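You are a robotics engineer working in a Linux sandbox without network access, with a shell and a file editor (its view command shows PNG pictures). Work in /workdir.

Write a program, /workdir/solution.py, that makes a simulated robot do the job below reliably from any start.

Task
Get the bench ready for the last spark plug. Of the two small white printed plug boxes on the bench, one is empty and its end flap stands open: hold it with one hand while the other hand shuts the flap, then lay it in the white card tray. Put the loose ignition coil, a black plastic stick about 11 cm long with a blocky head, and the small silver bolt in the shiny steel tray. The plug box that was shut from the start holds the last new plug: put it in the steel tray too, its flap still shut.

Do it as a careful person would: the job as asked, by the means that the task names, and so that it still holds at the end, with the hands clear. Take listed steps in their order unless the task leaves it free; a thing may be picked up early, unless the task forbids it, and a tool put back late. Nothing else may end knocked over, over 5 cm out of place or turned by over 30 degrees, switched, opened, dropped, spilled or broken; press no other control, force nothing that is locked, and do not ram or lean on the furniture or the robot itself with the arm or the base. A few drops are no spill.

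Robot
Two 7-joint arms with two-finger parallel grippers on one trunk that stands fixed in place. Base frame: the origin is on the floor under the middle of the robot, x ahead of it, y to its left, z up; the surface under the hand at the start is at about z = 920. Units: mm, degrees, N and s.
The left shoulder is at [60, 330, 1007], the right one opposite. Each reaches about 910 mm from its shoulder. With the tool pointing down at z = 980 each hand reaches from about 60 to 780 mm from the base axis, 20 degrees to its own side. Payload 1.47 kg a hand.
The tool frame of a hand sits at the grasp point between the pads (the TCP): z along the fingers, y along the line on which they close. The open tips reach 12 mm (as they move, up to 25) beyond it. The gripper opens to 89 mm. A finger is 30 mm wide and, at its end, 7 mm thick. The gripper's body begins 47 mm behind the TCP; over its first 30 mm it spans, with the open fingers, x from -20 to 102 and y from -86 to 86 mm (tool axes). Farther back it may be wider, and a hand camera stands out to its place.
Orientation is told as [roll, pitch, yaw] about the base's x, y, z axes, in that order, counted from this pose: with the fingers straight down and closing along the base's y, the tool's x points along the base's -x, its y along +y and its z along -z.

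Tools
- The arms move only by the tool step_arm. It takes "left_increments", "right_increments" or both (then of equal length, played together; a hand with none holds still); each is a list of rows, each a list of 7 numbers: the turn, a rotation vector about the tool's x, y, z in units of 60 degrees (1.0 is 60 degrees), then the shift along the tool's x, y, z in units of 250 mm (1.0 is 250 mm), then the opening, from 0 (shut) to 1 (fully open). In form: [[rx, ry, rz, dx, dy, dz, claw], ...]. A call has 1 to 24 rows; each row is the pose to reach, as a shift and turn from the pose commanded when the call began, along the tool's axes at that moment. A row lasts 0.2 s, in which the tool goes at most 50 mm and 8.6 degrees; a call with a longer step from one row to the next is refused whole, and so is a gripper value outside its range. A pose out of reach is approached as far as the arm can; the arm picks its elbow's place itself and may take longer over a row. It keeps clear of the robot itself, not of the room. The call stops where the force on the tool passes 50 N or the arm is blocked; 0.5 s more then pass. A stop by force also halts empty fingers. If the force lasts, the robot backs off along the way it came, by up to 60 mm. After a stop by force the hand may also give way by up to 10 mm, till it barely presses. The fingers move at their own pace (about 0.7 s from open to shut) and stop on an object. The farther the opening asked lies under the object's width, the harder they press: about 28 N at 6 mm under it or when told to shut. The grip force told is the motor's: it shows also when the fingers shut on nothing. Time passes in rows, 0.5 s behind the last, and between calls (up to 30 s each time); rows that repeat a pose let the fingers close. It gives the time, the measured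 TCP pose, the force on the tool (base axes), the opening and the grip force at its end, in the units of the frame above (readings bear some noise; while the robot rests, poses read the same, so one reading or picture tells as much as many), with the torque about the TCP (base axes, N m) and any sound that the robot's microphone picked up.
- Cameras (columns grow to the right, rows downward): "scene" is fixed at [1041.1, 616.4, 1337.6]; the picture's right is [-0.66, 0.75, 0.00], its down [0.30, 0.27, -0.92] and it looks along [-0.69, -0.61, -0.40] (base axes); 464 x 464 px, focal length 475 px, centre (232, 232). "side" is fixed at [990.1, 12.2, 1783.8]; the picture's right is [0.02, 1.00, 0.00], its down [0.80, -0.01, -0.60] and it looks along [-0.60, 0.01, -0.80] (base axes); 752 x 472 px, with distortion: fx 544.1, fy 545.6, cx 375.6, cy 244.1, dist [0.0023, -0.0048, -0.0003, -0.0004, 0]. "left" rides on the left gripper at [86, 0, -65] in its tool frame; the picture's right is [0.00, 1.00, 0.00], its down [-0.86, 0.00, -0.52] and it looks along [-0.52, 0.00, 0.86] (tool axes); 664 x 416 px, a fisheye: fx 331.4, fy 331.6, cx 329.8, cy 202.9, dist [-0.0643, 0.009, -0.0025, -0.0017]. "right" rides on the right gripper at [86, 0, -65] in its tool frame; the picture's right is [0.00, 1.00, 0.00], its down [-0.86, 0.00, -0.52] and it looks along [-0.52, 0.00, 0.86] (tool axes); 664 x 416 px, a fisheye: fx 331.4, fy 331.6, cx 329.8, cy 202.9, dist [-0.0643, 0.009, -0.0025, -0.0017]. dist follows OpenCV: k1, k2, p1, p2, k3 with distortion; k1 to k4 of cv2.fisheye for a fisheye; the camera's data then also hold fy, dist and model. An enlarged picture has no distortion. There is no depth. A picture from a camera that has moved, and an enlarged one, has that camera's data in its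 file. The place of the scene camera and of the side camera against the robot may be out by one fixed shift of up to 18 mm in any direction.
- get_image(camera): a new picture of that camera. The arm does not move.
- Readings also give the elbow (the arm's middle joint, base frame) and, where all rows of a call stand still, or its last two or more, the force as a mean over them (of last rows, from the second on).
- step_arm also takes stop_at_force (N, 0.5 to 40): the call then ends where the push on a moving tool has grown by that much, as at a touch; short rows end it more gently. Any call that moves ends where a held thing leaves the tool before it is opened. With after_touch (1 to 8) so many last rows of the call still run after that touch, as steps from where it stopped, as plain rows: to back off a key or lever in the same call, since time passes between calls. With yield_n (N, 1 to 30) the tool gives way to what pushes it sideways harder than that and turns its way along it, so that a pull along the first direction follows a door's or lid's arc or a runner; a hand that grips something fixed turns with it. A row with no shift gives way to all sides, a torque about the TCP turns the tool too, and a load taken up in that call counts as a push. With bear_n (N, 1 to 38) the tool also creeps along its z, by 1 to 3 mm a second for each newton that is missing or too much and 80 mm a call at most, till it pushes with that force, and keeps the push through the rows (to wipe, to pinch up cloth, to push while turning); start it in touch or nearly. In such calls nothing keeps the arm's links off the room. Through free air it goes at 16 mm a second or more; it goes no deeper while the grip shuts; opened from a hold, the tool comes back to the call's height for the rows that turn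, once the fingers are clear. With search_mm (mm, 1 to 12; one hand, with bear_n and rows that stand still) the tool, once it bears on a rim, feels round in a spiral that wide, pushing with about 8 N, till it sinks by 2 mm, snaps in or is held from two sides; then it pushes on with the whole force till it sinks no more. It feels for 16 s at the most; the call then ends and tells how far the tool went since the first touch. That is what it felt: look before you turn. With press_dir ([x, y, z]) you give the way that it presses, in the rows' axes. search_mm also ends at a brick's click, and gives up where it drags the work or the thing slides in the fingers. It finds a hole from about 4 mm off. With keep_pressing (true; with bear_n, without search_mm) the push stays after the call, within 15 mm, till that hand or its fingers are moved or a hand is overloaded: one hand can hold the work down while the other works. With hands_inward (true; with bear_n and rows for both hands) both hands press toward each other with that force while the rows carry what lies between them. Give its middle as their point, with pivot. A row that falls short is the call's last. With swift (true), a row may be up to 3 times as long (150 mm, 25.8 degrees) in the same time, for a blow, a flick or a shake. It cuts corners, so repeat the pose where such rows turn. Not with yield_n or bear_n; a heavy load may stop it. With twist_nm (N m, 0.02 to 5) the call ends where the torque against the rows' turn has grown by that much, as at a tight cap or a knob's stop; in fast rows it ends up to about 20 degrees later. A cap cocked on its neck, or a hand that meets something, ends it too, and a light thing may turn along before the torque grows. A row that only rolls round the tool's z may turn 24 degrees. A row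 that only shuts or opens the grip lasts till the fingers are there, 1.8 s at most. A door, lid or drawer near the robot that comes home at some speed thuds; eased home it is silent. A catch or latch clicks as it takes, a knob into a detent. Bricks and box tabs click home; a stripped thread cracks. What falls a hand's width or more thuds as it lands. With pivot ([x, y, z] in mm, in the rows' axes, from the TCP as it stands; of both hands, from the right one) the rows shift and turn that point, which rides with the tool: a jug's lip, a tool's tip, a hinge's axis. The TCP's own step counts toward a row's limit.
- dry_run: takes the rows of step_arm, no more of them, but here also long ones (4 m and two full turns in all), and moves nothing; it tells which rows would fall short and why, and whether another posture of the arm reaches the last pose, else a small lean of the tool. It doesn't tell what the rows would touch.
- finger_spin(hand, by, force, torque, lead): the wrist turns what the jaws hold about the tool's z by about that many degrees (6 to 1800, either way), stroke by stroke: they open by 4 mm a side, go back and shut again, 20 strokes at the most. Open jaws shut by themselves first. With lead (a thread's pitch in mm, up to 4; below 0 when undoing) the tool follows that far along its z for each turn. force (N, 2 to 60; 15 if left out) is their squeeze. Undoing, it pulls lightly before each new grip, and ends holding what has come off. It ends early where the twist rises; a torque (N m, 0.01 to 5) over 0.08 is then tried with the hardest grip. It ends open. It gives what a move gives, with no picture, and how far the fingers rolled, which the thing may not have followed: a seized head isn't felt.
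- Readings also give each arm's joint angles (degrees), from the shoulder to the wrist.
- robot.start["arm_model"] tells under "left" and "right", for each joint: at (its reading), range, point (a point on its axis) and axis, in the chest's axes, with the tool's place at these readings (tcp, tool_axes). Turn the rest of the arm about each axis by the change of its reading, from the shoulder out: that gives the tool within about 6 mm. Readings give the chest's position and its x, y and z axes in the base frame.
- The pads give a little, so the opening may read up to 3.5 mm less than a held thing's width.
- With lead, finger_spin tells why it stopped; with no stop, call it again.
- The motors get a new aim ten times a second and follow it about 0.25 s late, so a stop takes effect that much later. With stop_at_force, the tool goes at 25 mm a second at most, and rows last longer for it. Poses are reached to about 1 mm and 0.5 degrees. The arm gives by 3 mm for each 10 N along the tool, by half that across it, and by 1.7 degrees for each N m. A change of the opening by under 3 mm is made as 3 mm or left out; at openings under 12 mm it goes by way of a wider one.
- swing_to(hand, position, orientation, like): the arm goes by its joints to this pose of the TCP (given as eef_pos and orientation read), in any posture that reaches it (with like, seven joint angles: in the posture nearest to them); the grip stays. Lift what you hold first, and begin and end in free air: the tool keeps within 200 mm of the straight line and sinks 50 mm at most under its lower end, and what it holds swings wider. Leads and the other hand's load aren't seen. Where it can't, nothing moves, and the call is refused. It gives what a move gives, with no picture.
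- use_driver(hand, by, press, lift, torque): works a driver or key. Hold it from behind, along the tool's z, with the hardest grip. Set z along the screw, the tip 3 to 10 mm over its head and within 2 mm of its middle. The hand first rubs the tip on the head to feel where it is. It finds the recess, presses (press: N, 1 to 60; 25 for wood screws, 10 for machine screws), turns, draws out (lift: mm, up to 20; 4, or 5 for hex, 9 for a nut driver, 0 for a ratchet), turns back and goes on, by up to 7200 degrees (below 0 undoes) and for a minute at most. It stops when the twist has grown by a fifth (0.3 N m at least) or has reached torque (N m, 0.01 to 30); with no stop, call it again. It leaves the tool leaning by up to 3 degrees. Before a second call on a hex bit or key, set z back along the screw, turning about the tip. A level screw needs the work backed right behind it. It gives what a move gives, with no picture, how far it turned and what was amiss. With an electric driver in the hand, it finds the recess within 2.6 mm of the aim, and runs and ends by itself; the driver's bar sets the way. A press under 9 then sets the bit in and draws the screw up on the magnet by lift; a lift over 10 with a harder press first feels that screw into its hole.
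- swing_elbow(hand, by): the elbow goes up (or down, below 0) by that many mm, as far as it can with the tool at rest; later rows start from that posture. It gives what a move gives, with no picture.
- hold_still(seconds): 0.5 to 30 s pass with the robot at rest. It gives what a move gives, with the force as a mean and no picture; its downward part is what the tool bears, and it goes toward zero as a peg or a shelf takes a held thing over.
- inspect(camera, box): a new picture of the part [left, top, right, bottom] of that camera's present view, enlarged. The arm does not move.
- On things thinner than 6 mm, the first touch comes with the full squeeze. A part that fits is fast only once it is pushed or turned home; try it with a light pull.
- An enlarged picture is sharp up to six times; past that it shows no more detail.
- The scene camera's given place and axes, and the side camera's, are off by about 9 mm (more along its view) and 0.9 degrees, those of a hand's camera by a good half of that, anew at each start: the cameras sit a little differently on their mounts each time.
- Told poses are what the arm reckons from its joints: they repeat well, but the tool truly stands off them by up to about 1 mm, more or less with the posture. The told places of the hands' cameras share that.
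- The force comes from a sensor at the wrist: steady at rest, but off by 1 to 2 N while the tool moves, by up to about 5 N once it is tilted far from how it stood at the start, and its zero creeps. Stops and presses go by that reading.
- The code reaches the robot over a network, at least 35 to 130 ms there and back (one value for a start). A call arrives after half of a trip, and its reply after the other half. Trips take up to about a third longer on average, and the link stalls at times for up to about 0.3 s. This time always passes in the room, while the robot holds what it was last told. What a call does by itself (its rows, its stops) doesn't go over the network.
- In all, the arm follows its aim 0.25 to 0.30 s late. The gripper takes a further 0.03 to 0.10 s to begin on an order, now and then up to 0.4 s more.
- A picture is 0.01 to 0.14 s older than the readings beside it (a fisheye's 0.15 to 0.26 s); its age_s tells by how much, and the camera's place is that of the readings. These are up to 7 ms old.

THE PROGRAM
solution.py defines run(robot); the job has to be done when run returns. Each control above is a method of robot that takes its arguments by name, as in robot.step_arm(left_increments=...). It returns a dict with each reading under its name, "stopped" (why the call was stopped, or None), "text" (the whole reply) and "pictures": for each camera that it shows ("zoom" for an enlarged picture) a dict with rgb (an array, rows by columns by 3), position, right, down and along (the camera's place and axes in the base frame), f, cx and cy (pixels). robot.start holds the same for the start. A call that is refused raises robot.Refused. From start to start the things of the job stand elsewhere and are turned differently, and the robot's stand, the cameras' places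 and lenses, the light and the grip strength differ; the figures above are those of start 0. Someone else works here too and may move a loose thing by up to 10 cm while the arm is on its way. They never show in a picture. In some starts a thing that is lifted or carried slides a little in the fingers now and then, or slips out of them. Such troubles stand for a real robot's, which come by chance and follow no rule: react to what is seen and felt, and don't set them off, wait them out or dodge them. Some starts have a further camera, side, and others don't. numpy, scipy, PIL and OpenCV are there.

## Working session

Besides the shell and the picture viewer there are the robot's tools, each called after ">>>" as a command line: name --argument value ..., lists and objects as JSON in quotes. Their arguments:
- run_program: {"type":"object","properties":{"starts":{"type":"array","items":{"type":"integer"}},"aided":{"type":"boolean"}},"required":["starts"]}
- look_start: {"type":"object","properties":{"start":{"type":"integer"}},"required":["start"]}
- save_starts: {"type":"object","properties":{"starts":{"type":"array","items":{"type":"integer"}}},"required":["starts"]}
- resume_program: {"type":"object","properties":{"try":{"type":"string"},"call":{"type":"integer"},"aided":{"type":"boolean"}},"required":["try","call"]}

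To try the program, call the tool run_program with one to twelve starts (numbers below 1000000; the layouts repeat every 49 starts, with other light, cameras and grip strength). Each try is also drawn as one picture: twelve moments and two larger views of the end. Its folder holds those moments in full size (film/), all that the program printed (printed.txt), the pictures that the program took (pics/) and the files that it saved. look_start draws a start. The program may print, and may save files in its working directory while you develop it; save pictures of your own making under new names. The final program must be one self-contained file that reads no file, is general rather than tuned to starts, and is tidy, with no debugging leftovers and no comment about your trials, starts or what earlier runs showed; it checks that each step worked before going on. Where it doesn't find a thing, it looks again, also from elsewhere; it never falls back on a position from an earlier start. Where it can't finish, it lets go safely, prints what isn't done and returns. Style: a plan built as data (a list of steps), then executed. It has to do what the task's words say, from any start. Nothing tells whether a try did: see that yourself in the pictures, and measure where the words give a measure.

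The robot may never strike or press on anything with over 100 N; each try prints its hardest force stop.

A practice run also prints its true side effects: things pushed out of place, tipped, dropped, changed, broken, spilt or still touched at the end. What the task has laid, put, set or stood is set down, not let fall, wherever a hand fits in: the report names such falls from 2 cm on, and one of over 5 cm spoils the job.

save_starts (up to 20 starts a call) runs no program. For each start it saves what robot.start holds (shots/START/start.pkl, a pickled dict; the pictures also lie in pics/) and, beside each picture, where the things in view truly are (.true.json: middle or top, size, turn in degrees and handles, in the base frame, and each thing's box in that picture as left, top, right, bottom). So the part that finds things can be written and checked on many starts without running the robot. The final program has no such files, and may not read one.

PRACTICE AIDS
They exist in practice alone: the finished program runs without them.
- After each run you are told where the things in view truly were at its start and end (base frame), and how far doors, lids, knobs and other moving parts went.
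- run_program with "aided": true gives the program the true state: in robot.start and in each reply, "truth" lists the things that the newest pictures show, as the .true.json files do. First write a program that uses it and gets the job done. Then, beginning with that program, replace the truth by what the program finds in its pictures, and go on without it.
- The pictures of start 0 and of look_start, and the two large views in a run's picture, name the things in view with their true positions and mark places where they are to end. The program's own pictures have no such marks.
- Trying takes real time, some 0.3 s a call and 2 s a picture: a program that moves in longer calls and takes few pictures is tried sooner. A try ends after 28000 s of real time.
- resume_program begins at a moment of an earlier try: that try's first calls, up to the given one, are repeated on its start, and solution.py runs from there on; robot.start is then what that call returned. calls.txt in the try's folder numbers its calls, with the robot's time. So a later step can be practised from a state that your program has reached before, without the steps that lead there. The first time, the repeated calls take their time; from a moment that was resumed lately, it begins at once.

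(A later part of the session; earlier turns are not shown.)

```bash
cd /workdir && cat src/00_head.py src/60_job.py
```

```text
"""Get the bench ready for the last spark plug.

Lengths are in mm, angles in degrees, poses are 4 x 4 matrices in the base frame.
The frame of a thing has x along its length and z up, and lies on its long axis.
"""
from collections import Counter
from copy import copy
from dataclasses import dataclass, field
from functools import lru_cache
from itertools import combinations, product

import cv2
import numpy as np
from scipy.optimize import least_squares
from scipy.spatial.transform import Rotation

BENCH = 920.0
X, Y, Z = np.eye(3)
HANDS = ("right", "left")


class Trouble(Exception):
    """A step did not work out; the message says what was seen or felt."""


# ---------------------------------------------------------------- geometry

def turn(axis, degrees):
    """The rotation matrix about a unit axis."""
    angle = np.radians(degrees)
    skew = np.array([[0, -axis[2], axis[1]], [axis[2], 0, -axis[0]], [-axis[1], axis[0], 0]])
    return np.eye(3) + np.sin(angle) * skew + (1 - np.cos(angle)) * skew @ skew


def frame(position=(0, 0, 0), axes=np.eye(3)):
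    pose = np.eye(4)
    pose[:3, :3], pose[:3, 3] = axes, position
    return pose


def lying(x, y, z, yaw):
    return frame((x, y, z), turn(Z, yaw))


def levelled(pose, z):
    return lying(*pose[:2, 3], z, heading(pose[:3, 0]))


def shifted(pose, offset):
    return frame(offset) @ pose


def inverse(pose):
    return frame(-pose[:3, :3].T @ pose[:3, 3], pose[:3, :3].T)


def placed(pose, points):
    return np.asarray(points, float) @ pose[:3, :3].T + pose[:3, 3]


def unit(vector):
    return vector / np.linalg.norm(vector, axis=-1, keepdims=True)


def heading(vector):
    return np.degrees(np.arctan2(vector[1], vector[0]))


def apart(a, b):
    """The distance between two poses, seen from above."""
    return np.linalg.norm(a[:2, 3] - b[:2, 3])


def rotvec(axes):
    return Rotation.from_matrix(axes).as_rotvec(degrees=True)


def angle_between(a, b):
    return np.linalg.norm(rotvec(a[:3, :3].T @ b[:3, :3]))


def difference(a, b):
    """How far two poses differ, with a degree counted as a millimetre."""
    return np.linalg.norm(a[:3, 3] - b[:3, 3]) + angle_between(a, b)


def between(a, b, share):
    spin = Rotation.from_rotvec(share * rotvec(a[:3, :3].T @ b[:3, :3]), degrees=True).as_matrix()
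    return frame(a[:3, 3] + share * (b[:3, 3] - a[:3, 3]), a[:3, :3] @ spin)


def line(a, b, stride=40.0):
    """The poses of a straight way, one for each row of a move."""
    count = int(max(np.linalg.norm(b[:3, 3] - a[:3, 3]) / stride, angle_between(a, b) / 7.5)) + 1
    return [between(a, b, (k + 1) / count) for k in range(count)]


def facing(yaw, lean=0.0):
    """Tool axes with the fingers down and the camera towards yaw, then leant so that the camera rises."""
    return turn(Z, yaw) @ np.diag([1.0, -1.0, -1.0]) @ turn(Y, lean)


def nudge(values):
    """The pose of a shift and a rotation vector."""
    return frame(values[:3], Rotation.from_rotvec(values[3:], degrees=True).as_matrix())


def block(xs, ys, zs, spacing=5.0):
    """Points that fill a block."""
    ticks = [np.linspace(a, b, int(np.ceil(abs(b - a) / spacing)) + 1) for a, b in (xs, ys, zs)]
    return np.stack(np.meshgrid(*ticks), -1).reshape(-1, 3)


def tip_reach(gap):
    """How far the finger tips stand beyond the TCP at an opening."""
    return np.sqrt(55.0 ** 2 - ((gap - 18.0) / 2) ** 2) - 30.0


def jaw_blocks(gap):
    """The fingers, their linkage and the front of the gripper's body, in the tool frame."""
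    tip, inner = tip_reach(gap), gap / 2
    finger = [((-15, 15), (inner, inner + 7), (tip - 8, tip)),
              ((-15, 15), (inner, inner + 14), (tip - 38, tip - 8)),
              ((-17, 17), (inner, inner + 30), (tip - 56, tip - 38)),
              ((-19, 19), (inner, max(inner + 42, 62)), (tip - 80, tip - 56))]
    mirrored = [(xs, (-ys[1], -ys[0]), zs) for xs, ys, zs in finger]
    return finger + mirrored + [((-26, 26), (-52, 52), (-80, -47))]


@lru_cache(maxsize=None)
def hand_points(gap):
    """Points that stand for the whole hand with its camera, in the tool frame."""
    blocks = jaw_blocks(gap) + [((66, 104), (-18, 18), (-90, -47)), ((-56, -26), (-25, 25), (-130, -90))]
    return np.concatenate([block(*spans, 7.5 if spans[2][1] > 0 else 15) for spans in blocks])


# ---------------------------------------------------------------- what is known of the bench

SURVEY = [((540, 300), 90, 0), ((400, 220), 0, 28), ((660, 220), 0, 30), ((520, 170), -100, 0), ((370, 140), 90, 0)]
MOST_SURVEYS = 6
WANDER = 130.0


class Bench:
    """The things of the job, where they lie, and the views that show the room between them."""

    def __init__(self, arms):
        self.arms = arms
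        self.things = {thing.name: thing for thing in (
            Thing("steel tray", (STEEL_TRAY,), wall=3.5),
            Thing("card tray", (CARD_TRAY,), wall=2.0),
            Thing("empty box", (OPEN_BOX,), BOX_WIDTH, 20, (-28, -35, -20, -8, 5, 20)),
            Thing("full box", (SHUT_BOX,), BOX_WIDTH, 19, (0, 10, -10, 20, -20, 30, -30), 0, (15, 21, 0)),
            Thing("coil", COILS, 21, 14, (3, 10, 16), -30, (-42, -23, 0)),
            Thing("bolt", (BOLT,), 12, 0, (-4, -12, 2), 0, (-48, 29, 90)))}
        self.backdrop, self.later_views, self.outline = [], [], None
        self.disproved = []

    def lying_things(self):
        loads = [arm.load for arm in self.arms]
        return [thing for thing in self.things.values() if thing.pose is not None and thing not in loads]

    def trays_near(self, thing, pose, distance=0.0):
        return [tray for tray in self.lying_things()
                if tray.wall and not thing.wall and tray.depth(pose[:3, 3]) > -distance]

    def may_lie(self, thing, pose, tray=None):
        """Whether a place is on the bench, within reach and not that of another thing, but for a tray."""
        point = pose[:3, 3]
        return (cv2.pointPolygonTest(self.outline, WORK_AREA.cells(point).tolist(), True) > 5
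                and min(np.linalg.norm(arm.shoulder - point) for arm in self.arms) < 920
                and (tray is None or tray.depth(point) > 12 - 0.3 * (thing.shape.reach - 15))
                and all(other.depth(point) < -3 for other in self.lying_things()
                        if other not in (thing, tray, *thing.contents)))

    def leave_out(self, views, things):
        for thing in things:
            views = [view.without(thing.body, 5.0) for view in views]
        return views

    def was_bare(self, thing, pose):
        """Whether the backdrop shows nothing but wood where a thing would lie."""
        return colour_evidence(clutter, best_views(self.backdrop, pose[:3, 3]), pose, thing.shape.inner) < 0.4

    def take_survey(self, views):
        """Finds what is missing. Views in which all things of the job can be left out are kept as a backdrop."""
        self.outline = bench_outline(views)
        for thing in self.things.values():
            if thing.pose is None:
                self.identify(thing, views)
        if not any(thing.confirmed and thing.pose is None for thing in self.things.values()):
            self.backdrop, self.later_views = self.leave_out(views, self.lying_things()), []

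    def identify(self, thing, views):
        """Picks a thing out in a survey, for a close look to confirm.

        A thing that was confirmed and has then gone missing cannot be what has lain elsewhere all along.
        """
        def allowed(pose):
            if thing.confirmed and not thing.wall:
                return self.may_lie(thing, pose) and self.was_bare(thing, pose)
            return self.may_lie(thing, pose) and all(apart(pose, p) > 15 for t, p in self.disproved if t is thing)

        def rank(sighting):
            return 0.0006 * max(np.linalg.norm(sighting.pose[:2, 3]) - 750, 0) - sighting.merit

        shapes = BOXES if thing.shapes[0] in BOXES else thing.shapes
        for sighting in sorted(search(shapes, views, WORK_AREA, 5, allowed), key=rank):
            shape = true_shape(sighting, views)
            if shape in thing.shapes and sighting.merit > shape.least - (0.06 if thing.wall else 0.12):
                thing.confirmed |= bool(thing.wall)
                return self.note(thing, shape, sighting.pose)

    def turned_up(self, thing, views):
        """Sightings of a thing, near its place, on wood that the backdrop shows bare."""
        views = self.leave_out(views, [other for other in self.lying_things() if other not in (thing, *thing.contents)])
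        sheet = Sheet.around(thing.pose[:3, 3], WANDER + thing.shape.reach, 1.2 if thing.shape.small else 2.0)
        sightings = search(thing.shapes, views, sheet, 3,
                           lambda pose: self.may_lie(thing, pose) and self.was_bare(thing, pose))
        return [sighting for sighting in sightings if sighting.fair and self.was_bare(thing, sighting.pose)
                and (sighting.in_view or thing.fell_at is not None)]

    def spot(self, thing, views):
        """Finds a thing in new views, where it was or on the wood near there. Tells whether it did.

        What was laid in a tray may be lost in the glare; it counts as there unless it clearly shows outside.
        """
        on_wood = not self.trays_near(thing, thing.pose)
        expected = levelled(thing.pose, BENCH + TRAY_FLOOR * (not on_wood) + thing.shape.rest)
        still, sightings = fit(thing.shape, views, expected, (6, 6, 7), on_wood=on_wood), self.turned_up(thing, views)
        if any(thing in tray.contents for tray in self.things.values()):
            sightings = ([sighting for sighting in sightings if sighting.sure and sighting.match > 0.55]
                         or [judge(thing.shape, views, expected, on_wood)])
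        elif on_wood and (still.sure or thing.confirmed and still.in_view and still.match > 0.6):
            sightings.append(still)
        elif not thing.confirmed:
            sightings = [sighting for sighting in sightings if sighting.sure]
        if sightings:
            best = max(sightings, key=lambda s: s.match - 0.0005 * apart(s.pose, expected)
                       - 0.2 * (thing.confirmed and s.shape is not thing.shape))
            self.note(thing, best.shape, best.pose)
            thing.confirmed = True
        return bool(sightings)

    def spot_in_trays(self, thing, views):
        """Finds a thing in a tray or on its rim, where it must be if it fell there. Tells whether it did."""
        last, leeway = (thing.pose, -10) if thing.fell_at is None else (thing.fell_at, 25)
        sightings, floor = [], BENCH + TRAY_FLOOR
        for tray in self.trays_near(thing, last, 40):
            found = search(thing.shapes, self.leave_out(views, [c for c in tray.contents if c is not thing]),
                           Sheet.around(tray.pose[:3, 3], 130, 1.5), 5,
                           lambda pose: self.may_lie(thing, pose, tray), floor)
            sightings += [sighting for sighting in found if sighting.sure]
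        for tray in self.trays_near(thing, last, leeway):
            inward = unit(tray.pose[:3, 3] - last[:3, 3]) * max(22 - tray.depth(last[:3, 3]), 0)
            inside = levelled(shifted(last, inward), floor + thing.shape.rest)
            sighting = fit(thing.shape, views, inside, (12, 12, 15), on_wood=False)
            sightings += [sighting] * bool(thing.shape.small or sighting.merit > 0)
        if sightings:
            best = max(sightings, key=lambda s: s.merit - 0.002 * apart(s.pose, last))
            self.note(thing, best.shape, best.pose)
        return bool(sightings)

    def note(self, thing, shape, pose):
        """Takes a pose for a thing's place. A tray takes its contents along; a thing may be in a tray."""
        if thing.pose is not None and (thing.wall or shape is SHUT_BOX):
            pose = pose @ lying(0, 0, 0, 180 * (angle_between(pose, thing.pose) > 90))
        for content in thing.contents:
            content.pose = pose @ inverse(thing.pose) @ content.pose
        thing.shape, thing.pose = shape, pose
        self.unlist(thing)
        for tray in self.trays_near(thing, pose):
            if tray.has_room_for(thing):
                tray.contents.append(thing)

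    def unlist(self, thing):
        for tray in self.things.values():
            tray.contents = [content for content in tray.contents if content is not thing]

    def forget(self, thing):
        self.disproved = self.disproved[-3:] + [(thing, thing.pose)] * (not thing.wall)
        self.unlist(thing)
        thing.pose, thing.contents = None, []

    def room_around(self, thing):
        return self.room(Sheet.around(thing.pose[:3, 3], 150, 1.5), thing)

    def room(self, sheet, thing):
        """The free room on the bench and in the trays, but for one thing."""
        views = self.leave_out(self.backdrop + self.later_views, [thing] * (thing in self.lying_things()))
        room, points = Room.seen(views, sheet), sheet.points(BENCH)
        for other in self.lying_things():
            near = np.linalg.norm(points - other.pose[:3, 3], axis=-1) < other.shape.reach + 40
            if other in self.trays_near(thing, thing.pose):
                room.distances[near] = other.floor_room(points[near], thing)
            elif other is not thing:
                room.distances[near] = np.minimum(room.distances[near], -other.depth(points[near]))
        return room


# ---------------------------------------------------------------- the skills

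class Job:
    """The skills that the plan calls on, and the goals that they reach."""

    def __init__(self, robot):
        self.link = Link(robot)
        self.right, self.left = self.arms = [Arm(self.link, name) for name in HANDS]
        self.bench = Bench(self.arms)
        self.first_views = {arm: arm.view() for arm in self.arms}
        self.surveys, self.missed, self.flap_clicked, self.reviewed = 0, None, False, False

    def other(self, arm):
        return self.left if arm is self.right else self.right

    def eye(self, arm):
        """The arm whose camera serves an arm: its own, unless that alone is dazzled."""
        return self.other(arm) if arm.dazzled and not self.other(arm).dazzled else arm

    def nearest_arm(self, thing):
        return min(self.arms, key=lambda arm: np.linalg.norm(arm.shoulder - thing.pose[:3, 3]))

    def holder(self, thing):
        return next((arm for arm in self.arms if arm.load is thing), None)

    # ------------------------------------------------------------ looking

    def visit(self, arm, pose):
        """Takes an empty hand, wide open, to a pose in free air, with the other arm out of its way."""
        self.other(arm).park()
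        arm.rise()
        arm.set_gap(FULL_GAP)
        arm.swing(pose)

    def survey(self):
        """Looks over the whole bench with both hands, each time from other places, and finds what is missing."""
        self.recover()
        views = {arm: [] for arm in self.arms}
        offset = 30 * np.array([np.sin(2 * self.surveys), np.sin(3 * self.surveys)])
        self.surveys += 1
        for near, (place, yaw, lean) in product((self.left, self.right), SURVEY):
            arm, point = self.eye(near), np.r_[(place + offset) * (1, near.side), BENCH]
            pose = frame(point + 300 * Z, facing(yaw * near.side, lean))
            if arm is not near:
                pose = arm.lookout(point, facing(heading(arm.outward(point)) + 180 * (yaw == 0)), BENCH + 280)
            if arm.posture(pose) is not None:
                self.visit(arm, pose)
                views[arm].append(arm.look())
        while self.first_views:
            arm, first = self.first_views.popitem()
            arm.mount_error = calibrate(views[arm] + [first], arm.mount_error)
        self.bench.take_survey(views[self.left] + views[self.right])

    def know(self, *things):
        for thing in things:
            if thing.pose is None and self.surveys < MOST_SURVEYS:
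                self.survey()
            if thing.pose is None:
                raise Trouble(f"the {thing.name} is not to be seen on the bench")

    def look(self, arm):
        """A new view of the bench, without what the hand holds."""
        view = arm.look()
        if arm.load:
            return view.without(arm.load_body(), 5.0)
        if arm.pose[2, 3] > LOOKOUT_HEIGHT - 20:
            self.bench.later_views = self.bench.later_views[-1:] + [view]
        return view

    def sight(self, arm, thing):
        """Makes sure of where a thing is; if need be from higher up and from other sides, once the hand is empty."""
        point, views = thing.pose[:3, 3], []
        arm, yaws = self.eye(arm), (None if self.eye(arm) is arm else 30, 0, 75, -75)
        for yaw in yaws:
            if yaw is not None:
                axes = facing(heading(arm.outward(point)) + yaw)
                self.visit(arm, arm.lookout(point + 60 * axes[:, 0], axes, BENCH + 240))
            views.append(self.look(arm))
            for tray in self.bench.trays_near(thing, thing.pose, 40):
                self.bench.spot(tray, views[-1:])
            if self.bench.spot(thing, views[-1:]):
                return views[-1]
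            if arm.load:
                arm.trusted, self.missed = False, thing
                raise Trouble(f"the {thing.name} is not where it was")
        if not (self.bench.spot(thing, views[1:]) or self.bench.spot_in_trays(thing, views[1:])):
            self.bench.forget(thing)
            raise Trouble(f"the {thing.name} is no longer where it was")
        return views[-1]

    def confirm(self, arm, thing):
        """Takes a last look at a thing before the hand goes down, if its own camera is of use.

        If a thing moves a second time as a load comes near, it may be the load that hangs low and pushes it.
        """
        before = thing.pose
        if self.eye(arm) is arm:
            self.sight(arm, thing)
        if difference(before, thing.pose) > 20:
            arm.surprises += 1
            arm.trusted &= arm.surprises < 2
            raise Trouble(f"the {thing.name} is no longer where it was")

    def follow_up(self, arm):
        """Raises an empty hand, and sees where what it last held has come to lie."""
        arm.rise()
        thing, arm.released = arm.released, None
        if thing:
            arm.set_gap(FULL_GAP)
            self.sight(arm, thing)

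    # ------------------------------------------------------------ taking and laying

    def approach(self, thing, onward):
        """Chooses a grasp, and brings its hand to where it looks down on the thing."""
        grasp = best_grasp(self.arms, thing, self.bench.room_around(thing), onward)
        arm = grasp.arm
        lookout = arm.lookout(placed(thing.pose, grasp.along * X), grasp.hover()[:3, :3])
        if difference(arm.pose, lookout) > 40 or arm.asked < FULL_GAP:
            self.visit(arm, lookout)
        return grasp

    def take(self, thing, onward):
        """Picks a thing up, looking at it anew on the way, with the hold that serves best for what follows."""
        self.sight(self.approach(thing, onward).arm, thing)
        grasp, room = self.approach(thing, onward), self.bench.room_around(thing)
        if thing.draws < 3 and (grasp.crowding(room) + 10 * thing.misses > 25 or room.at(thing.body).min() < -2):
            self.draw_clear(grasp.arm, thing, way_out(thing, room))
            raise Trouble(f"the {thing.name} had first to be drawn clear of what lies by it")
        grasp.arm.glide(grasp.hover(), grasp.opening)
        self.confirm(grasp.arm, thing)
        grasp.arm.set_gap(grasp.opening)
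        thing.misses += 1
        self.grip(grasp)
        thing.misses = thing.draws = 0
        return grasp.arm

    def draw_clear(self, arm, thing, shift):
        """Presses the shut finger tips lightly on a thing and slides it along, unless they have met a rim instead."""
        top = placed(thing.pose, thing.shape.top * Z) + 10 * unit(shift)
        high = arm.lookout(top, facing(heading(shift)), BENCH + 110)
        low = frame(top - (tip_reach(0) - 6) * high[:3, 2], high[:3, :3])
        arm.set_gap(0)
        arm.carry(high)
        arm.released, thing.misses, thing.draws = thing, 0, thing.draws + 1
        touched = arm.play(line(high, low, 2.5), feel=3)
        if touched and not (thing.shape.small and arm.pose[2, 3] > low[2, 3] + 13):
            arm.play(line(arm.pose, shifted(arm.pose, shift), 4), bear_n=6)
            self.bench.note(thing, thing.shape, shifted(thing.pose, shift))
        self.follow_up(arm)

    def grip(self, grasp):
        arm, thing, hover, low = grasp.arm, grasp.thing, grasp.hover(), grasp.pose(grasp.opening)
        if difference(arm.pose, hover) > 6:
            arm.carry(hover)
        touched = arm.play(line(arm.pose, hover, 4) + line(hover, low, 4.5), feel=7)
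        if touched and arm.pose[2, 3] > low[2, 3] + 3:
            raise Trouble(f"the fingers met something above the {thing.name}")
        raised = (arm.pose[2, 3] - low[2, 3] + 1.5) * Z * touched
        gaps = np.arange(thing.width + 2, grasp.opening - 2, 4)[::-1].tolist()
        arm.play([shifted(grasp.pose(gap), raised) for gap in gaps], gaps)
        arm.set_gap(thing.squeeze)
        self.bench.unlist(thing)
        self.reviewed = False
        arm.load, arm.held, arm.trusted, arm.surprises = thing, grasp.held(), True, 0
        arm.check_load()
        if arm.read("finger_gap") > thing.width + 2.5:
            arm.let_go()
            arm.set_gap(grasp.opening)
            raise Trouble(f"the fingers hold something wider than the {thing.name}")
        arm.glide(hovering(arm.pose, thing.width), stride=12)

    def set_down(self, arm, pose, leeway=16.0):
        """Lowers the load till it touches, at most the leeway too high; lets it go and sees where it lies."""
        thing, hover, near, beyond = arm.load, arm.above(pose, Z), shifted(pose, 8 * Z), shifted(pose, -9 * Z)
        if difference(arm.pose, hover) > 3:
            arm.carry(hover)
        touched = arm.play(line(arm.pose, near, 3.5) + line(near, beyond, 1.4), feel=4)
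        if arm.pose[2, 3] > pose[2, 3] + leeway:
            arm.trusted = False
            arm.glide(hover, stride=12)
            raise Trouble(f"the {thing.name} met something on its way down")
        rest = shifted(arm.pose, 0.5 * Z * touched)
        arm.let_go()
        self.bench.note(thing, thing.shape, thing.pose)
        arm.play([rest] * 3, thing.width + RELEASE_PLAY)
        arm.glide(hover, stride=10)
        self.follow_up(arm)

    def put_aside(self, arm, taker):
        """Lays the load on a free part of the bench, from where an arm can take it anew, or else straight down."""
        thing, shunned = arm.load, []
        thing.detour *= 3
        self.other(arm).park()
        for _ in range(3):
            site = Site.on_bench(thing, self.bench.room(WORK_AREA, thing), arm, taker, shunned)
            cost, pose = site.best(arm, arm.held)
            if cost == np.inf:
                break
            shunned.append(pose @ arm.held)
            try:
                return self.set_down(arm, pose, 16 if arm.trusted else 50)
            except Trouble:
                if not arm.load:
                    raise
        self.set_down(arm, shifted(arm.pose, (BENCH - arm.load_body()[:, 2].min()) * Z), np.inf)

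    def recover(self, *kept):
        """Brings empty hands up into free air, and lays down what is not needed or not held as was thought."""
        for arm in self.arms:
            if not arm.load:
                self.follow_up(arm)
        for arm in self.arms:
            if arm.load and not (arm.load in kept and arm.trusted):
                self.put_aside(arm, arm)
        missed, self.missed = self.missed, None
        if missed:
            self.sight(self.nearest_arm(missed), missed)

    # ------------------------------------------------------------ the steps of the plan

    def put(self, thing, tray):
        """Puts a thing in a tray, or on the bench nearer to it if no one hold reaches both."""
        self.know(thing, tray)
        site = Site.in_tray(thing, tray)
        arm = self.holder(thing) or self.take(thing, lambda arm, held: site.best(arm, held)[0])
        cost, pose = Site.in_tray(thing, tray).best(arm, arm.held)
        if cost > thing.detour + 3:
            return self.put_aside(arm, self.nearest_arm(tray))
        self.other(arm).park()
        place = inverse(tray.pose) @ pose @ arm.held
        arm.carry(arm.above(pose, Z))
        self.confirm(arm, tray)
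        self.set_down(arm, tray.pose @ place @ inverse(arm.held))

    def shut_flap(self, box, tray):
        """One hand holds the box by its far end while the other folds the flap down and presses it home."""
        def onward(arm, held):
            return arm.strain(flap_work_pose(arm, held)) + site.best(arm, held)[0] if frees_flap(held) else np.inf

        self.know(box, tray)
        site = Site.in_tray(box, tray)
        holder = self.holder(box) or self.take(box, onward)
        pusher = self.other(holder)
        work = clear_flap_work_pose(holder, pusher, self.bench.room(WORK_AREA, box))
        if work is None or not frees_flap(holder.held):
            return self.put_aside(holder, holder)
        pusher.park()
        holder.carry(work)
        pusher.set_gap(0)
        pusher.swing(work @ holder.held @ flap_watch_pose(holder))
        if not pusher.dazzled:
            self.measure_hold(holder, self.watch(holder, pusher))
        clicks = self.link.clicks
        self.fold(holder, pusher)
        self.flap_clicked |= self.link.clicks > clicks
        view, pose = self.watch(holder, pusher), holder.pose @ holder.held
        pusher.park()
        ajar = not self.flap_clicked and flap_evidence([view], pose, range(30, 101, 10)) > 0.4
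        if ajar or mouth_evidence(view, pose) > 0.5:
            holder.trusted = False
            raise Trouble("the flap still stands open")
        box.shapes, box.shape = (SHUT_BOX,), SHUT_BOX

    def measure_hold(self, holder, view):
        """Corrects the pose of the box between the fingers, if a view shows that it has slid."""
        shape, held, pose = holder.load.shape, holder.held, holder.pose @ holder.held
        sighting = max((fit(shape, [view], shifted(pose, -sunk * Z), (14, 8, 15), HELD_FREEDOMS, on_wood=False)
                        for sunk in (0, 16)), key=lambda sighting: sighting.match)
        if sighting.match > max(judge(shape, [view], pose, False).match + 0.03, 0.55):
            holder.held = inverse(holder.pose) @ sighting.pose
        if inverse(holder.held)[2, 3] > inverse(held)[2, 3] + 12:
            holder.trusted = False
            raise Trouble("the box has slid half out of the fingers")

    def watch(self, holder, pusher):
        """The pusher's view of the held box, without the hand that holds it."""
        view = pusher.look()
        holder.check_load()
        for spans in jaw_blocks(BOX_WIDTH):
            view = view.without(placed(holder.pose, block(*spans, 15)), 1.0)
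        return view

    def fold(self, holder, pusher):
        """Sweeps the shut finger tips round the hinge, presses the flap home and backs off."""
        box, watch_pose = holder.pose @ holder.held, pusher.pose
        arc = [box @ finger_edge_at(on_flap(angle, 17)) for angle in range(170, 19, -15)]
        ready = box @ finger_edge_at(HINGE + (15, 0, 40))
        pusher.glide(ready)
        holder.check_load()
        try:
            if not pusher.play(line(pusher.pose, arc[0], 5) + arc[1:], feel=8):
                pusher.play(line(pusher.pose, box @ finger_edge_at(HINGE - (6, 0, 17)), 1.2), feel=5)
        finally:
            back = shifted(pusher.pose, 25 * box[:3, 0])
            clear = box @ finger_edge_at(HINGE + (45, 0, 45))
            pusher.play(line(pusher.pose, back, 10) + line(back, clear) + line(clear, watch_pose))

    def review(self, *trays):
        """Looks into the trays once more; what has got out of one is noted where it lies."""
        self.know(*trays)
        for tray in trays:
            arm, point = self.eye(self.nearest_arm(tray)), tray.pose[:3, 3]
            self.visit(arm, arm.lookout(point, facing(heading(arm.outward(point)) + 90 * arm.side)))
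            view = self.sight(arm, tray)
            for thing in list(tray.contents):
                self.bench.spot(thing, [view])
        self.reviewed = True

    def clear_hands(self):
        for arm in self.arms:
            arm.park()

    # ------------------------------------------------------------ their goals

    def has_surveyed(self):
        return self.bench.outline is not None

    def flap_is_shut(self, box, _tray):
        return box.shape is SHUT_BOX

    def lies_in(self, thing, tray):
        """A long thing that fell into its tray is to be laid there anew, as long as the fingers can get at it."""
        relaid = thing.fell_at is None or thing.shape.small or thing.misses + thing.draws > 2
        return thing in tray.contents and relaid

    def has_reviewed(self, *_trays):
        return self.reviewed

    def hands_are_clear(self):
        return all(not arm.load and difference(arm.pose, arm.rest) < 12 for arm in self.arms)
```

```bash
cd /workdir && cat dev/vw.py dev/L dev/debug.py; head -c 1500 runs/026_start20417/calls.txt
```

```text
"""helpers to load the views of a run"""
import pickle, glob, sys, cv2, numpy as np
src = ''.join(open(f).read() for f in sorted(glob.glob('/workdir/src/*.py')))
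import types
S = types.ModuleType('S'); sys.modules['S'] = S
exec(compile(src, 'src', 'exec'), S.__dict__)
np.set_printoptions(precision=2, suppress=True, linewidth=200)
def load(run):
    D = pickle.load(open(glob.glob(f'/workdir/runs/{run}/views.pkl')[0], 'rb'))
    last = {}
    for d in D: last[d['hand']] = d['err']
    for d in D: d['err'] = last[d['hand']]
    return D
def view(d):
    p = dict(d); p['rgb'] = cv2.imdecode(d['rgb'], 1)
    return S.View(p, d['tool'], d['gap'], d['err'])
def at(D, n): return [d for d in D if d['n'] == n][-1]
def bgr(v, mask=False):
    im = np.ascontiguousarray(v.rgb[..., ::-1]).astype(np.uint8)
    if mask:
        cs = cv2.findContours((v.clear > .5).astype(np.uint8), cv2.RETR_LIST, cv2.CHAIN_APPROX_NONE)[0]
        cv2.drawContours(im, cs, -1, (255, 0, 255), 1)
    return im
def dots(im, v, pts, c=(0, 0, 255), r=1):
    for u in v.pixels(pts): cv2.circle(im, (int(round(u[0])), int(round(u[1]))), r, c, -1) if r else im.__setitem__((int(np.clip(u[1],0,im.shape[0]-1)), int(np.clip(u[0],0,im.shape[1]-1))), c)
def mont(ims, cols, out, scale=1):
    h = max(i.shape[0] for i in ims); w = max(i.shape[1] for i in ims)
    ims = [cv2.copyMakeBorder(i if i.ndim == 3 else cv2.cvtColor(i, cv2.COLOR_GRAY2BGR), 0, h - i.shape[0], 0, w - i.shape[1], 0) for i in ims]
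    while len(ims) % cols: ims.append(np.zeros_like(ims[0]))
    m = np.vstack([np.hstack(ims[k:k + cols]) for k in range(0, len(ims), cols)])
    cv2.imwrite(out, cv2.resize(m, None, fx=scale, fy=scale, interpolation=cv2.INTER_AREA if scale < 1 else cv2.INTER_CUBIC))
def label(im, t): cv2.putText(im, str(t), (4, 16), 0, .55, (0, 255, 255), 2); return im
if __name__ == '__main__':
    ims = []
    for a in sys.argv[2:]:
        run, ns = a.split(':'); D = load(run)
        for n in ns.split(','): ims.append(label(bgr(view(at(D, int(n))), True), f'{run}:{n}'))
    mont(ims, int(sys.argv[1]), '/tmp/m.png')
#!/bin/bash
# dev/L run from to [all]
f=$(ls -d /workdir/runs/$1)/log.txt
awk -v a=${2:-0} -v b=${3:-9999} '{s=$0; sub(/^\[ */,"",s); n=s+0; if (n>=a && n<=b) print}' $f | if [ -n "$4" ]; then cat; else grep -v '^\[[ 0-9.]*\]    '; fi | sed 's/ pitch-\?0 roll-\?0//g; s/\.0\([],]\)/\1/g' | cut -c1-230


# ================================================================ DEV ONLY
import time as _time, pickle as _pickle, traceback as _tb
np.set_printoptions(precision=1, suppress=True, linewidth=200)
_LOG = open('log.txt', 'w'); _DATA = []; _S = {'truth': {}, 'clock': 0, 'job': None, 'n': 0}
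def _log(*a): print(f"[{_S['n']:3d} {_S['clock']:5.1f}]", *a, file=_LOG, flush=True)
_TN = {'empty box': 'number 1 plug box', 'full box': 'number 3 plug box', 'coil': 'ignition coil', 'bolt': 'coil bolt', 'card tray': 'white card tray', 'steel tray': 'steel parts tray'}
def _p(p): return 'None' if p is None else f"({p[0,3]:.1f},{p[1,3]:.1f},{p[2,3]:.1f} h{heading(p[:3,0]):.0f} pitch{np.degrees(np.arcsin(p[2,0])):.0f} roll{np.degrees(np.arcsin(p[2,1])):.0f})"
def _t(name):
    t = _S['truth'].get(_TN[name]); return '' if t is None else f"true {t['centre']} y{t['yaw']} t{t['tilt']}"
def _s(g): return f"M{g.merit:.2f}{'*' if g.sure else ' '} e{g.edges:.2f} m{g.marks:.2f} in{g.inner:.2f} ar{g.around:.2f} seen{g.seen:.2f} {_p(g.pose)}"
_call = Link.call
def _dcall(self, control, **k):
    try: r = _call(self, control, **k)
    except Trouble as e: _S['n'] += 1; _log('REFUSED', control, e); raise
    _S['clock'] = r.get('clock', _S['clock']); _S['n'] += 1
    for t in r.get('truth') or []:
        _S['truth'][t['name'] if 'flap' not in t['name'] else 'flap' + str(t['pivot'])] = t
    if control in ('step_arm', 'swing_to'):
        h = k.get('hand') or ('left' if 'left_increments' in k else 'right')
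        if 'short' in r['text']: _log('TEXT', [l for l in r['text'].split('\n') if 'short' in l][0][:300])
        _log('  ', control[:5], h[0], len(k.get(h + '_increments', [])), r[h + '_eef_pos'], 'q', np.round(r[h + '_joint angles']).astype(int).tolist(), 'gap', r[h + '_finger_gap'], r[h + '_grasp_force'], 'F', r[h + '_contact_force'], 'STOP ' + str(r['stopped'])[11:70] if r['stopped'] else '', r.get('heard') or '')
    return r
Link.call = _dcall
_view = Arm.view
def _dview(self):
    v = _view(self); d = dict(self.link.readings['pictures'][self.name]); d['rgb'] = cv2.imencode('.png', d['rgb'])[1]
    j = _S['job']
    d.update(hand=self.name, n=_S['n'], tool=self.pose, gap=v.gap, truth=dict(_S['truth']), err=self.mount_error, load=self.load and self.load.name, held=self.held, tag=_S.get('step'),
             known={n: (t.pose, t.shapes.index(t.shape) if t.shape in t.shapes else 0, t.shape is OPEN_BOX) for n, t in j.bench.things.items()} if j else {})
    _DATA.append(d); return v
Arm.view = _dview
def _wrap(cls, name, after=None, before=None):
    f = getattr(cls, name) if cls else globals()[name]
    def g(*a, **k):
        if before: before(*a, **k)
        t = _time.process_time(); r = f(*a, **k)
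        if after: after(r, _time.process_time() - t, *a, **k)
        return r
    setattr(cls, name, g) if cls else globals().__setitem__(name, g)
def _held(r, dt, j, arm, view):
    t = _S['truth'].get(_TN[arm.load.name]); p = arm.pose @ _sp['held']
    g = fit(arm.load.shape, [view], p, (14, 8, 15), HELD_FREEDOMS, on_wood=False)
    _log('held', arm.load.name, f'nominal {judge(arm.load.shape, [view], p, False).match:.2f}', _p(p), f'fit {g.match:.2f}', _s(g), 'TAKEN' if _sp['held'] is not arm.held else '', _t(arm.load.name))
_sp = {'s': []}
_wrap(Job, 'measure_hold', _held, lambda j, arm, *a: _sp.update(held=arm.held))
_wrap(None, 'search', lambda r, dt, *a, **k: _sp['s'].append([round(float(g.merit), 2) for g in r]))
_wrap(None, 'judge', lambda r, dt, *a, **k: _sp.setdefault('j', []).append(r))
def _noted(b, t, shape, pose):
    g = [g for g in _sp.get('j', []) if g.pose is pose]; _sp.update(g=_s(g[-1]) if g else _p(pose))
_wrap(Bench, 'note', before=_noted)
def _clear(*a): _sp.update(s=[], j=[], g='NOT SEEN')
_wrap(Bench, 'identify', lambda r, dt, j, t, v: _log('identify', t.name, _sp['g'], _t(t.name), _sp['s'], f'{dt:.1f}s'), _clear)
_wrap(Bench, 'spot', lambda r, dt, j, t, v: _log('spot', t.name, _sp['g'], _t(t.name), _sp['s'], [c.name for c in t.contents] or '', f'{dt:.1f}s'), _clear)
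_wrap(Bench, 'spot_in_trays', lambda r, dt, j, t, v: _log('INTRAY', t.name, _sp['g'], _t(t.name), _sp['s'], f'{dt:.1f}s'), _clear)
_wrap(None, 'mouth_evidence', lambda r, dt, *a: _log(f'mouth {r:.2f}', [(t['now'], t['pivot']) for k, t in _S['truth'].items() if 'flap' in k][-2:]))
_wrap(None, 'best_grasp', lambda g, dt, arms, t, room, on: _log('grasp', t.name, g.arm.name, 'along', g.along, 'flip', g.flip, 'lean', g.lean, 'roll', g.roll, 'skew', g.skew, 'open', g.opening, f'crowd {g.crowding(room):.1f} onward {on(g.arm, g.held()):.1f} {dt:.1f}s'))
_wrap(Job, 'set_down', before=lambda j, arm, pose, *a: _log('set_down', arm.load.name, 'tool', _p(pose), 'thing', _p(pose @ arm.held)))
_wrap(Job, 'put_aside', before=lambda j, arm, *a: _log('ASIDE', arm.load.name))
_wrap(None, 'flap_evidence', lambda r, dt, *a: _log(f'flap {r:.2f}', [(t['now'], t['pivot']) for k, t in _S['truth'].items() if 'flap' in k][-2:]))
_wrap(None, 'calibrate', lambda r, dt, *a: _log('mount', r[:3, 3], rotvec(r[:3, :3]), f'{dt:.1f}s'))
_wrap(Job, 'draw_clear', before=lambda j, arm, t, s: _log('DRAW', t.name, arm.name, s, _p(t.pose)))
def _before_step(step, job): _S['job'] = job; _S['step'] = step.words; _log('=====', step.words)
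_wrap(Step, 'attempt', before=_before_step)
_print = print
def print(*a, **k):
    if 'file' not in k:
        _log('PRINT', *a)
        import sys
        if sys.exc_info()[0] not in (None, Trouble): _log(_tb.format_exc())
    _print(*a, **k)
_run = run
def run(robot):
    try: _run(robot)
    except Exception: _log(_tb.format_exc()); raise
    finally: _pickle.dump(_DATA, open('views.pkl', 'wb'))
1 3.9 s swing_to
2 9.3 s swing_to
3 10.4 s hold_still
4 10.6 s get_image
5 12.8 s swing_to
6 13.9 s hold_still
7 14.0 s get_image
8 16.6 s swing_to
9 17.7 s hold_still
10 17.8 s get_image
11 21.3 s swing_to
12 22.4 s hold_still
13 22.5 s get_image
14 27.3 s swing_to
15 28.4 s hold_still
16 28.5 s get_image
17 31.8 s swing_to
18 34.5 s swing_to
19 35.6 s hold_still
20 35.7 s get_image
21 38.1 s swing_to
22 39.2 s hold_still
23 39.3 s get_image
24 41.1 s swing_to
25 42.2 s hold_still
26 42.3 s get_image
27 45.0 s swing_to
28 46.1 s hold_still
29 46.2 s get_image
30 51.0 s swing_to
31 52.1 s hold_still
32 52.2 s get_image
33 82.4 s swing_to
34 83.5 s hold_still
35 83.6 s get_image
36 86.5 s step_arm
37 87.6 s hold_still
38 87.7 s get_image
39 92.1 s step_arm
40 93.5 s step_arm
41 94.6 s step_arm
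42 96.1 s step_arm
43 101.8 s step_arm
44 102.4 s step_arm
45 103.6 s step_arm
46 105.1 s step_arm
47 106.2 s hold_still
48 106.3 s get_image
49 111.5 s swing_to
50 112.6 s hold_still
51 112.7 s get_image
52 116.1 s swing_to
53 118.5 s swing_to
54 119.9 s step_arm
55 121.0 s hold_still
56 121.1 s get_image
57 123.2 s step_arm
58 124.9 s step_arm
59 126.3 s swing_to
60 127.4 s hold_still
61 127.5 s get_image
62 130.0 s step_arm
63 131.1 s hold_still
64 131.2 s get_image
65 134.8 s step_arm
66 136.1 s step_arm
67 137.2 s step_arm
68 138.6 s step_arm
69 144.2 s step_arm
70 145.9 s step_arm
71 147.3 s step_arm
72 149.7 s swing_to
73 150.8 s hold_still
74 150.9 s get_image
75 153.5 s step_arm
```

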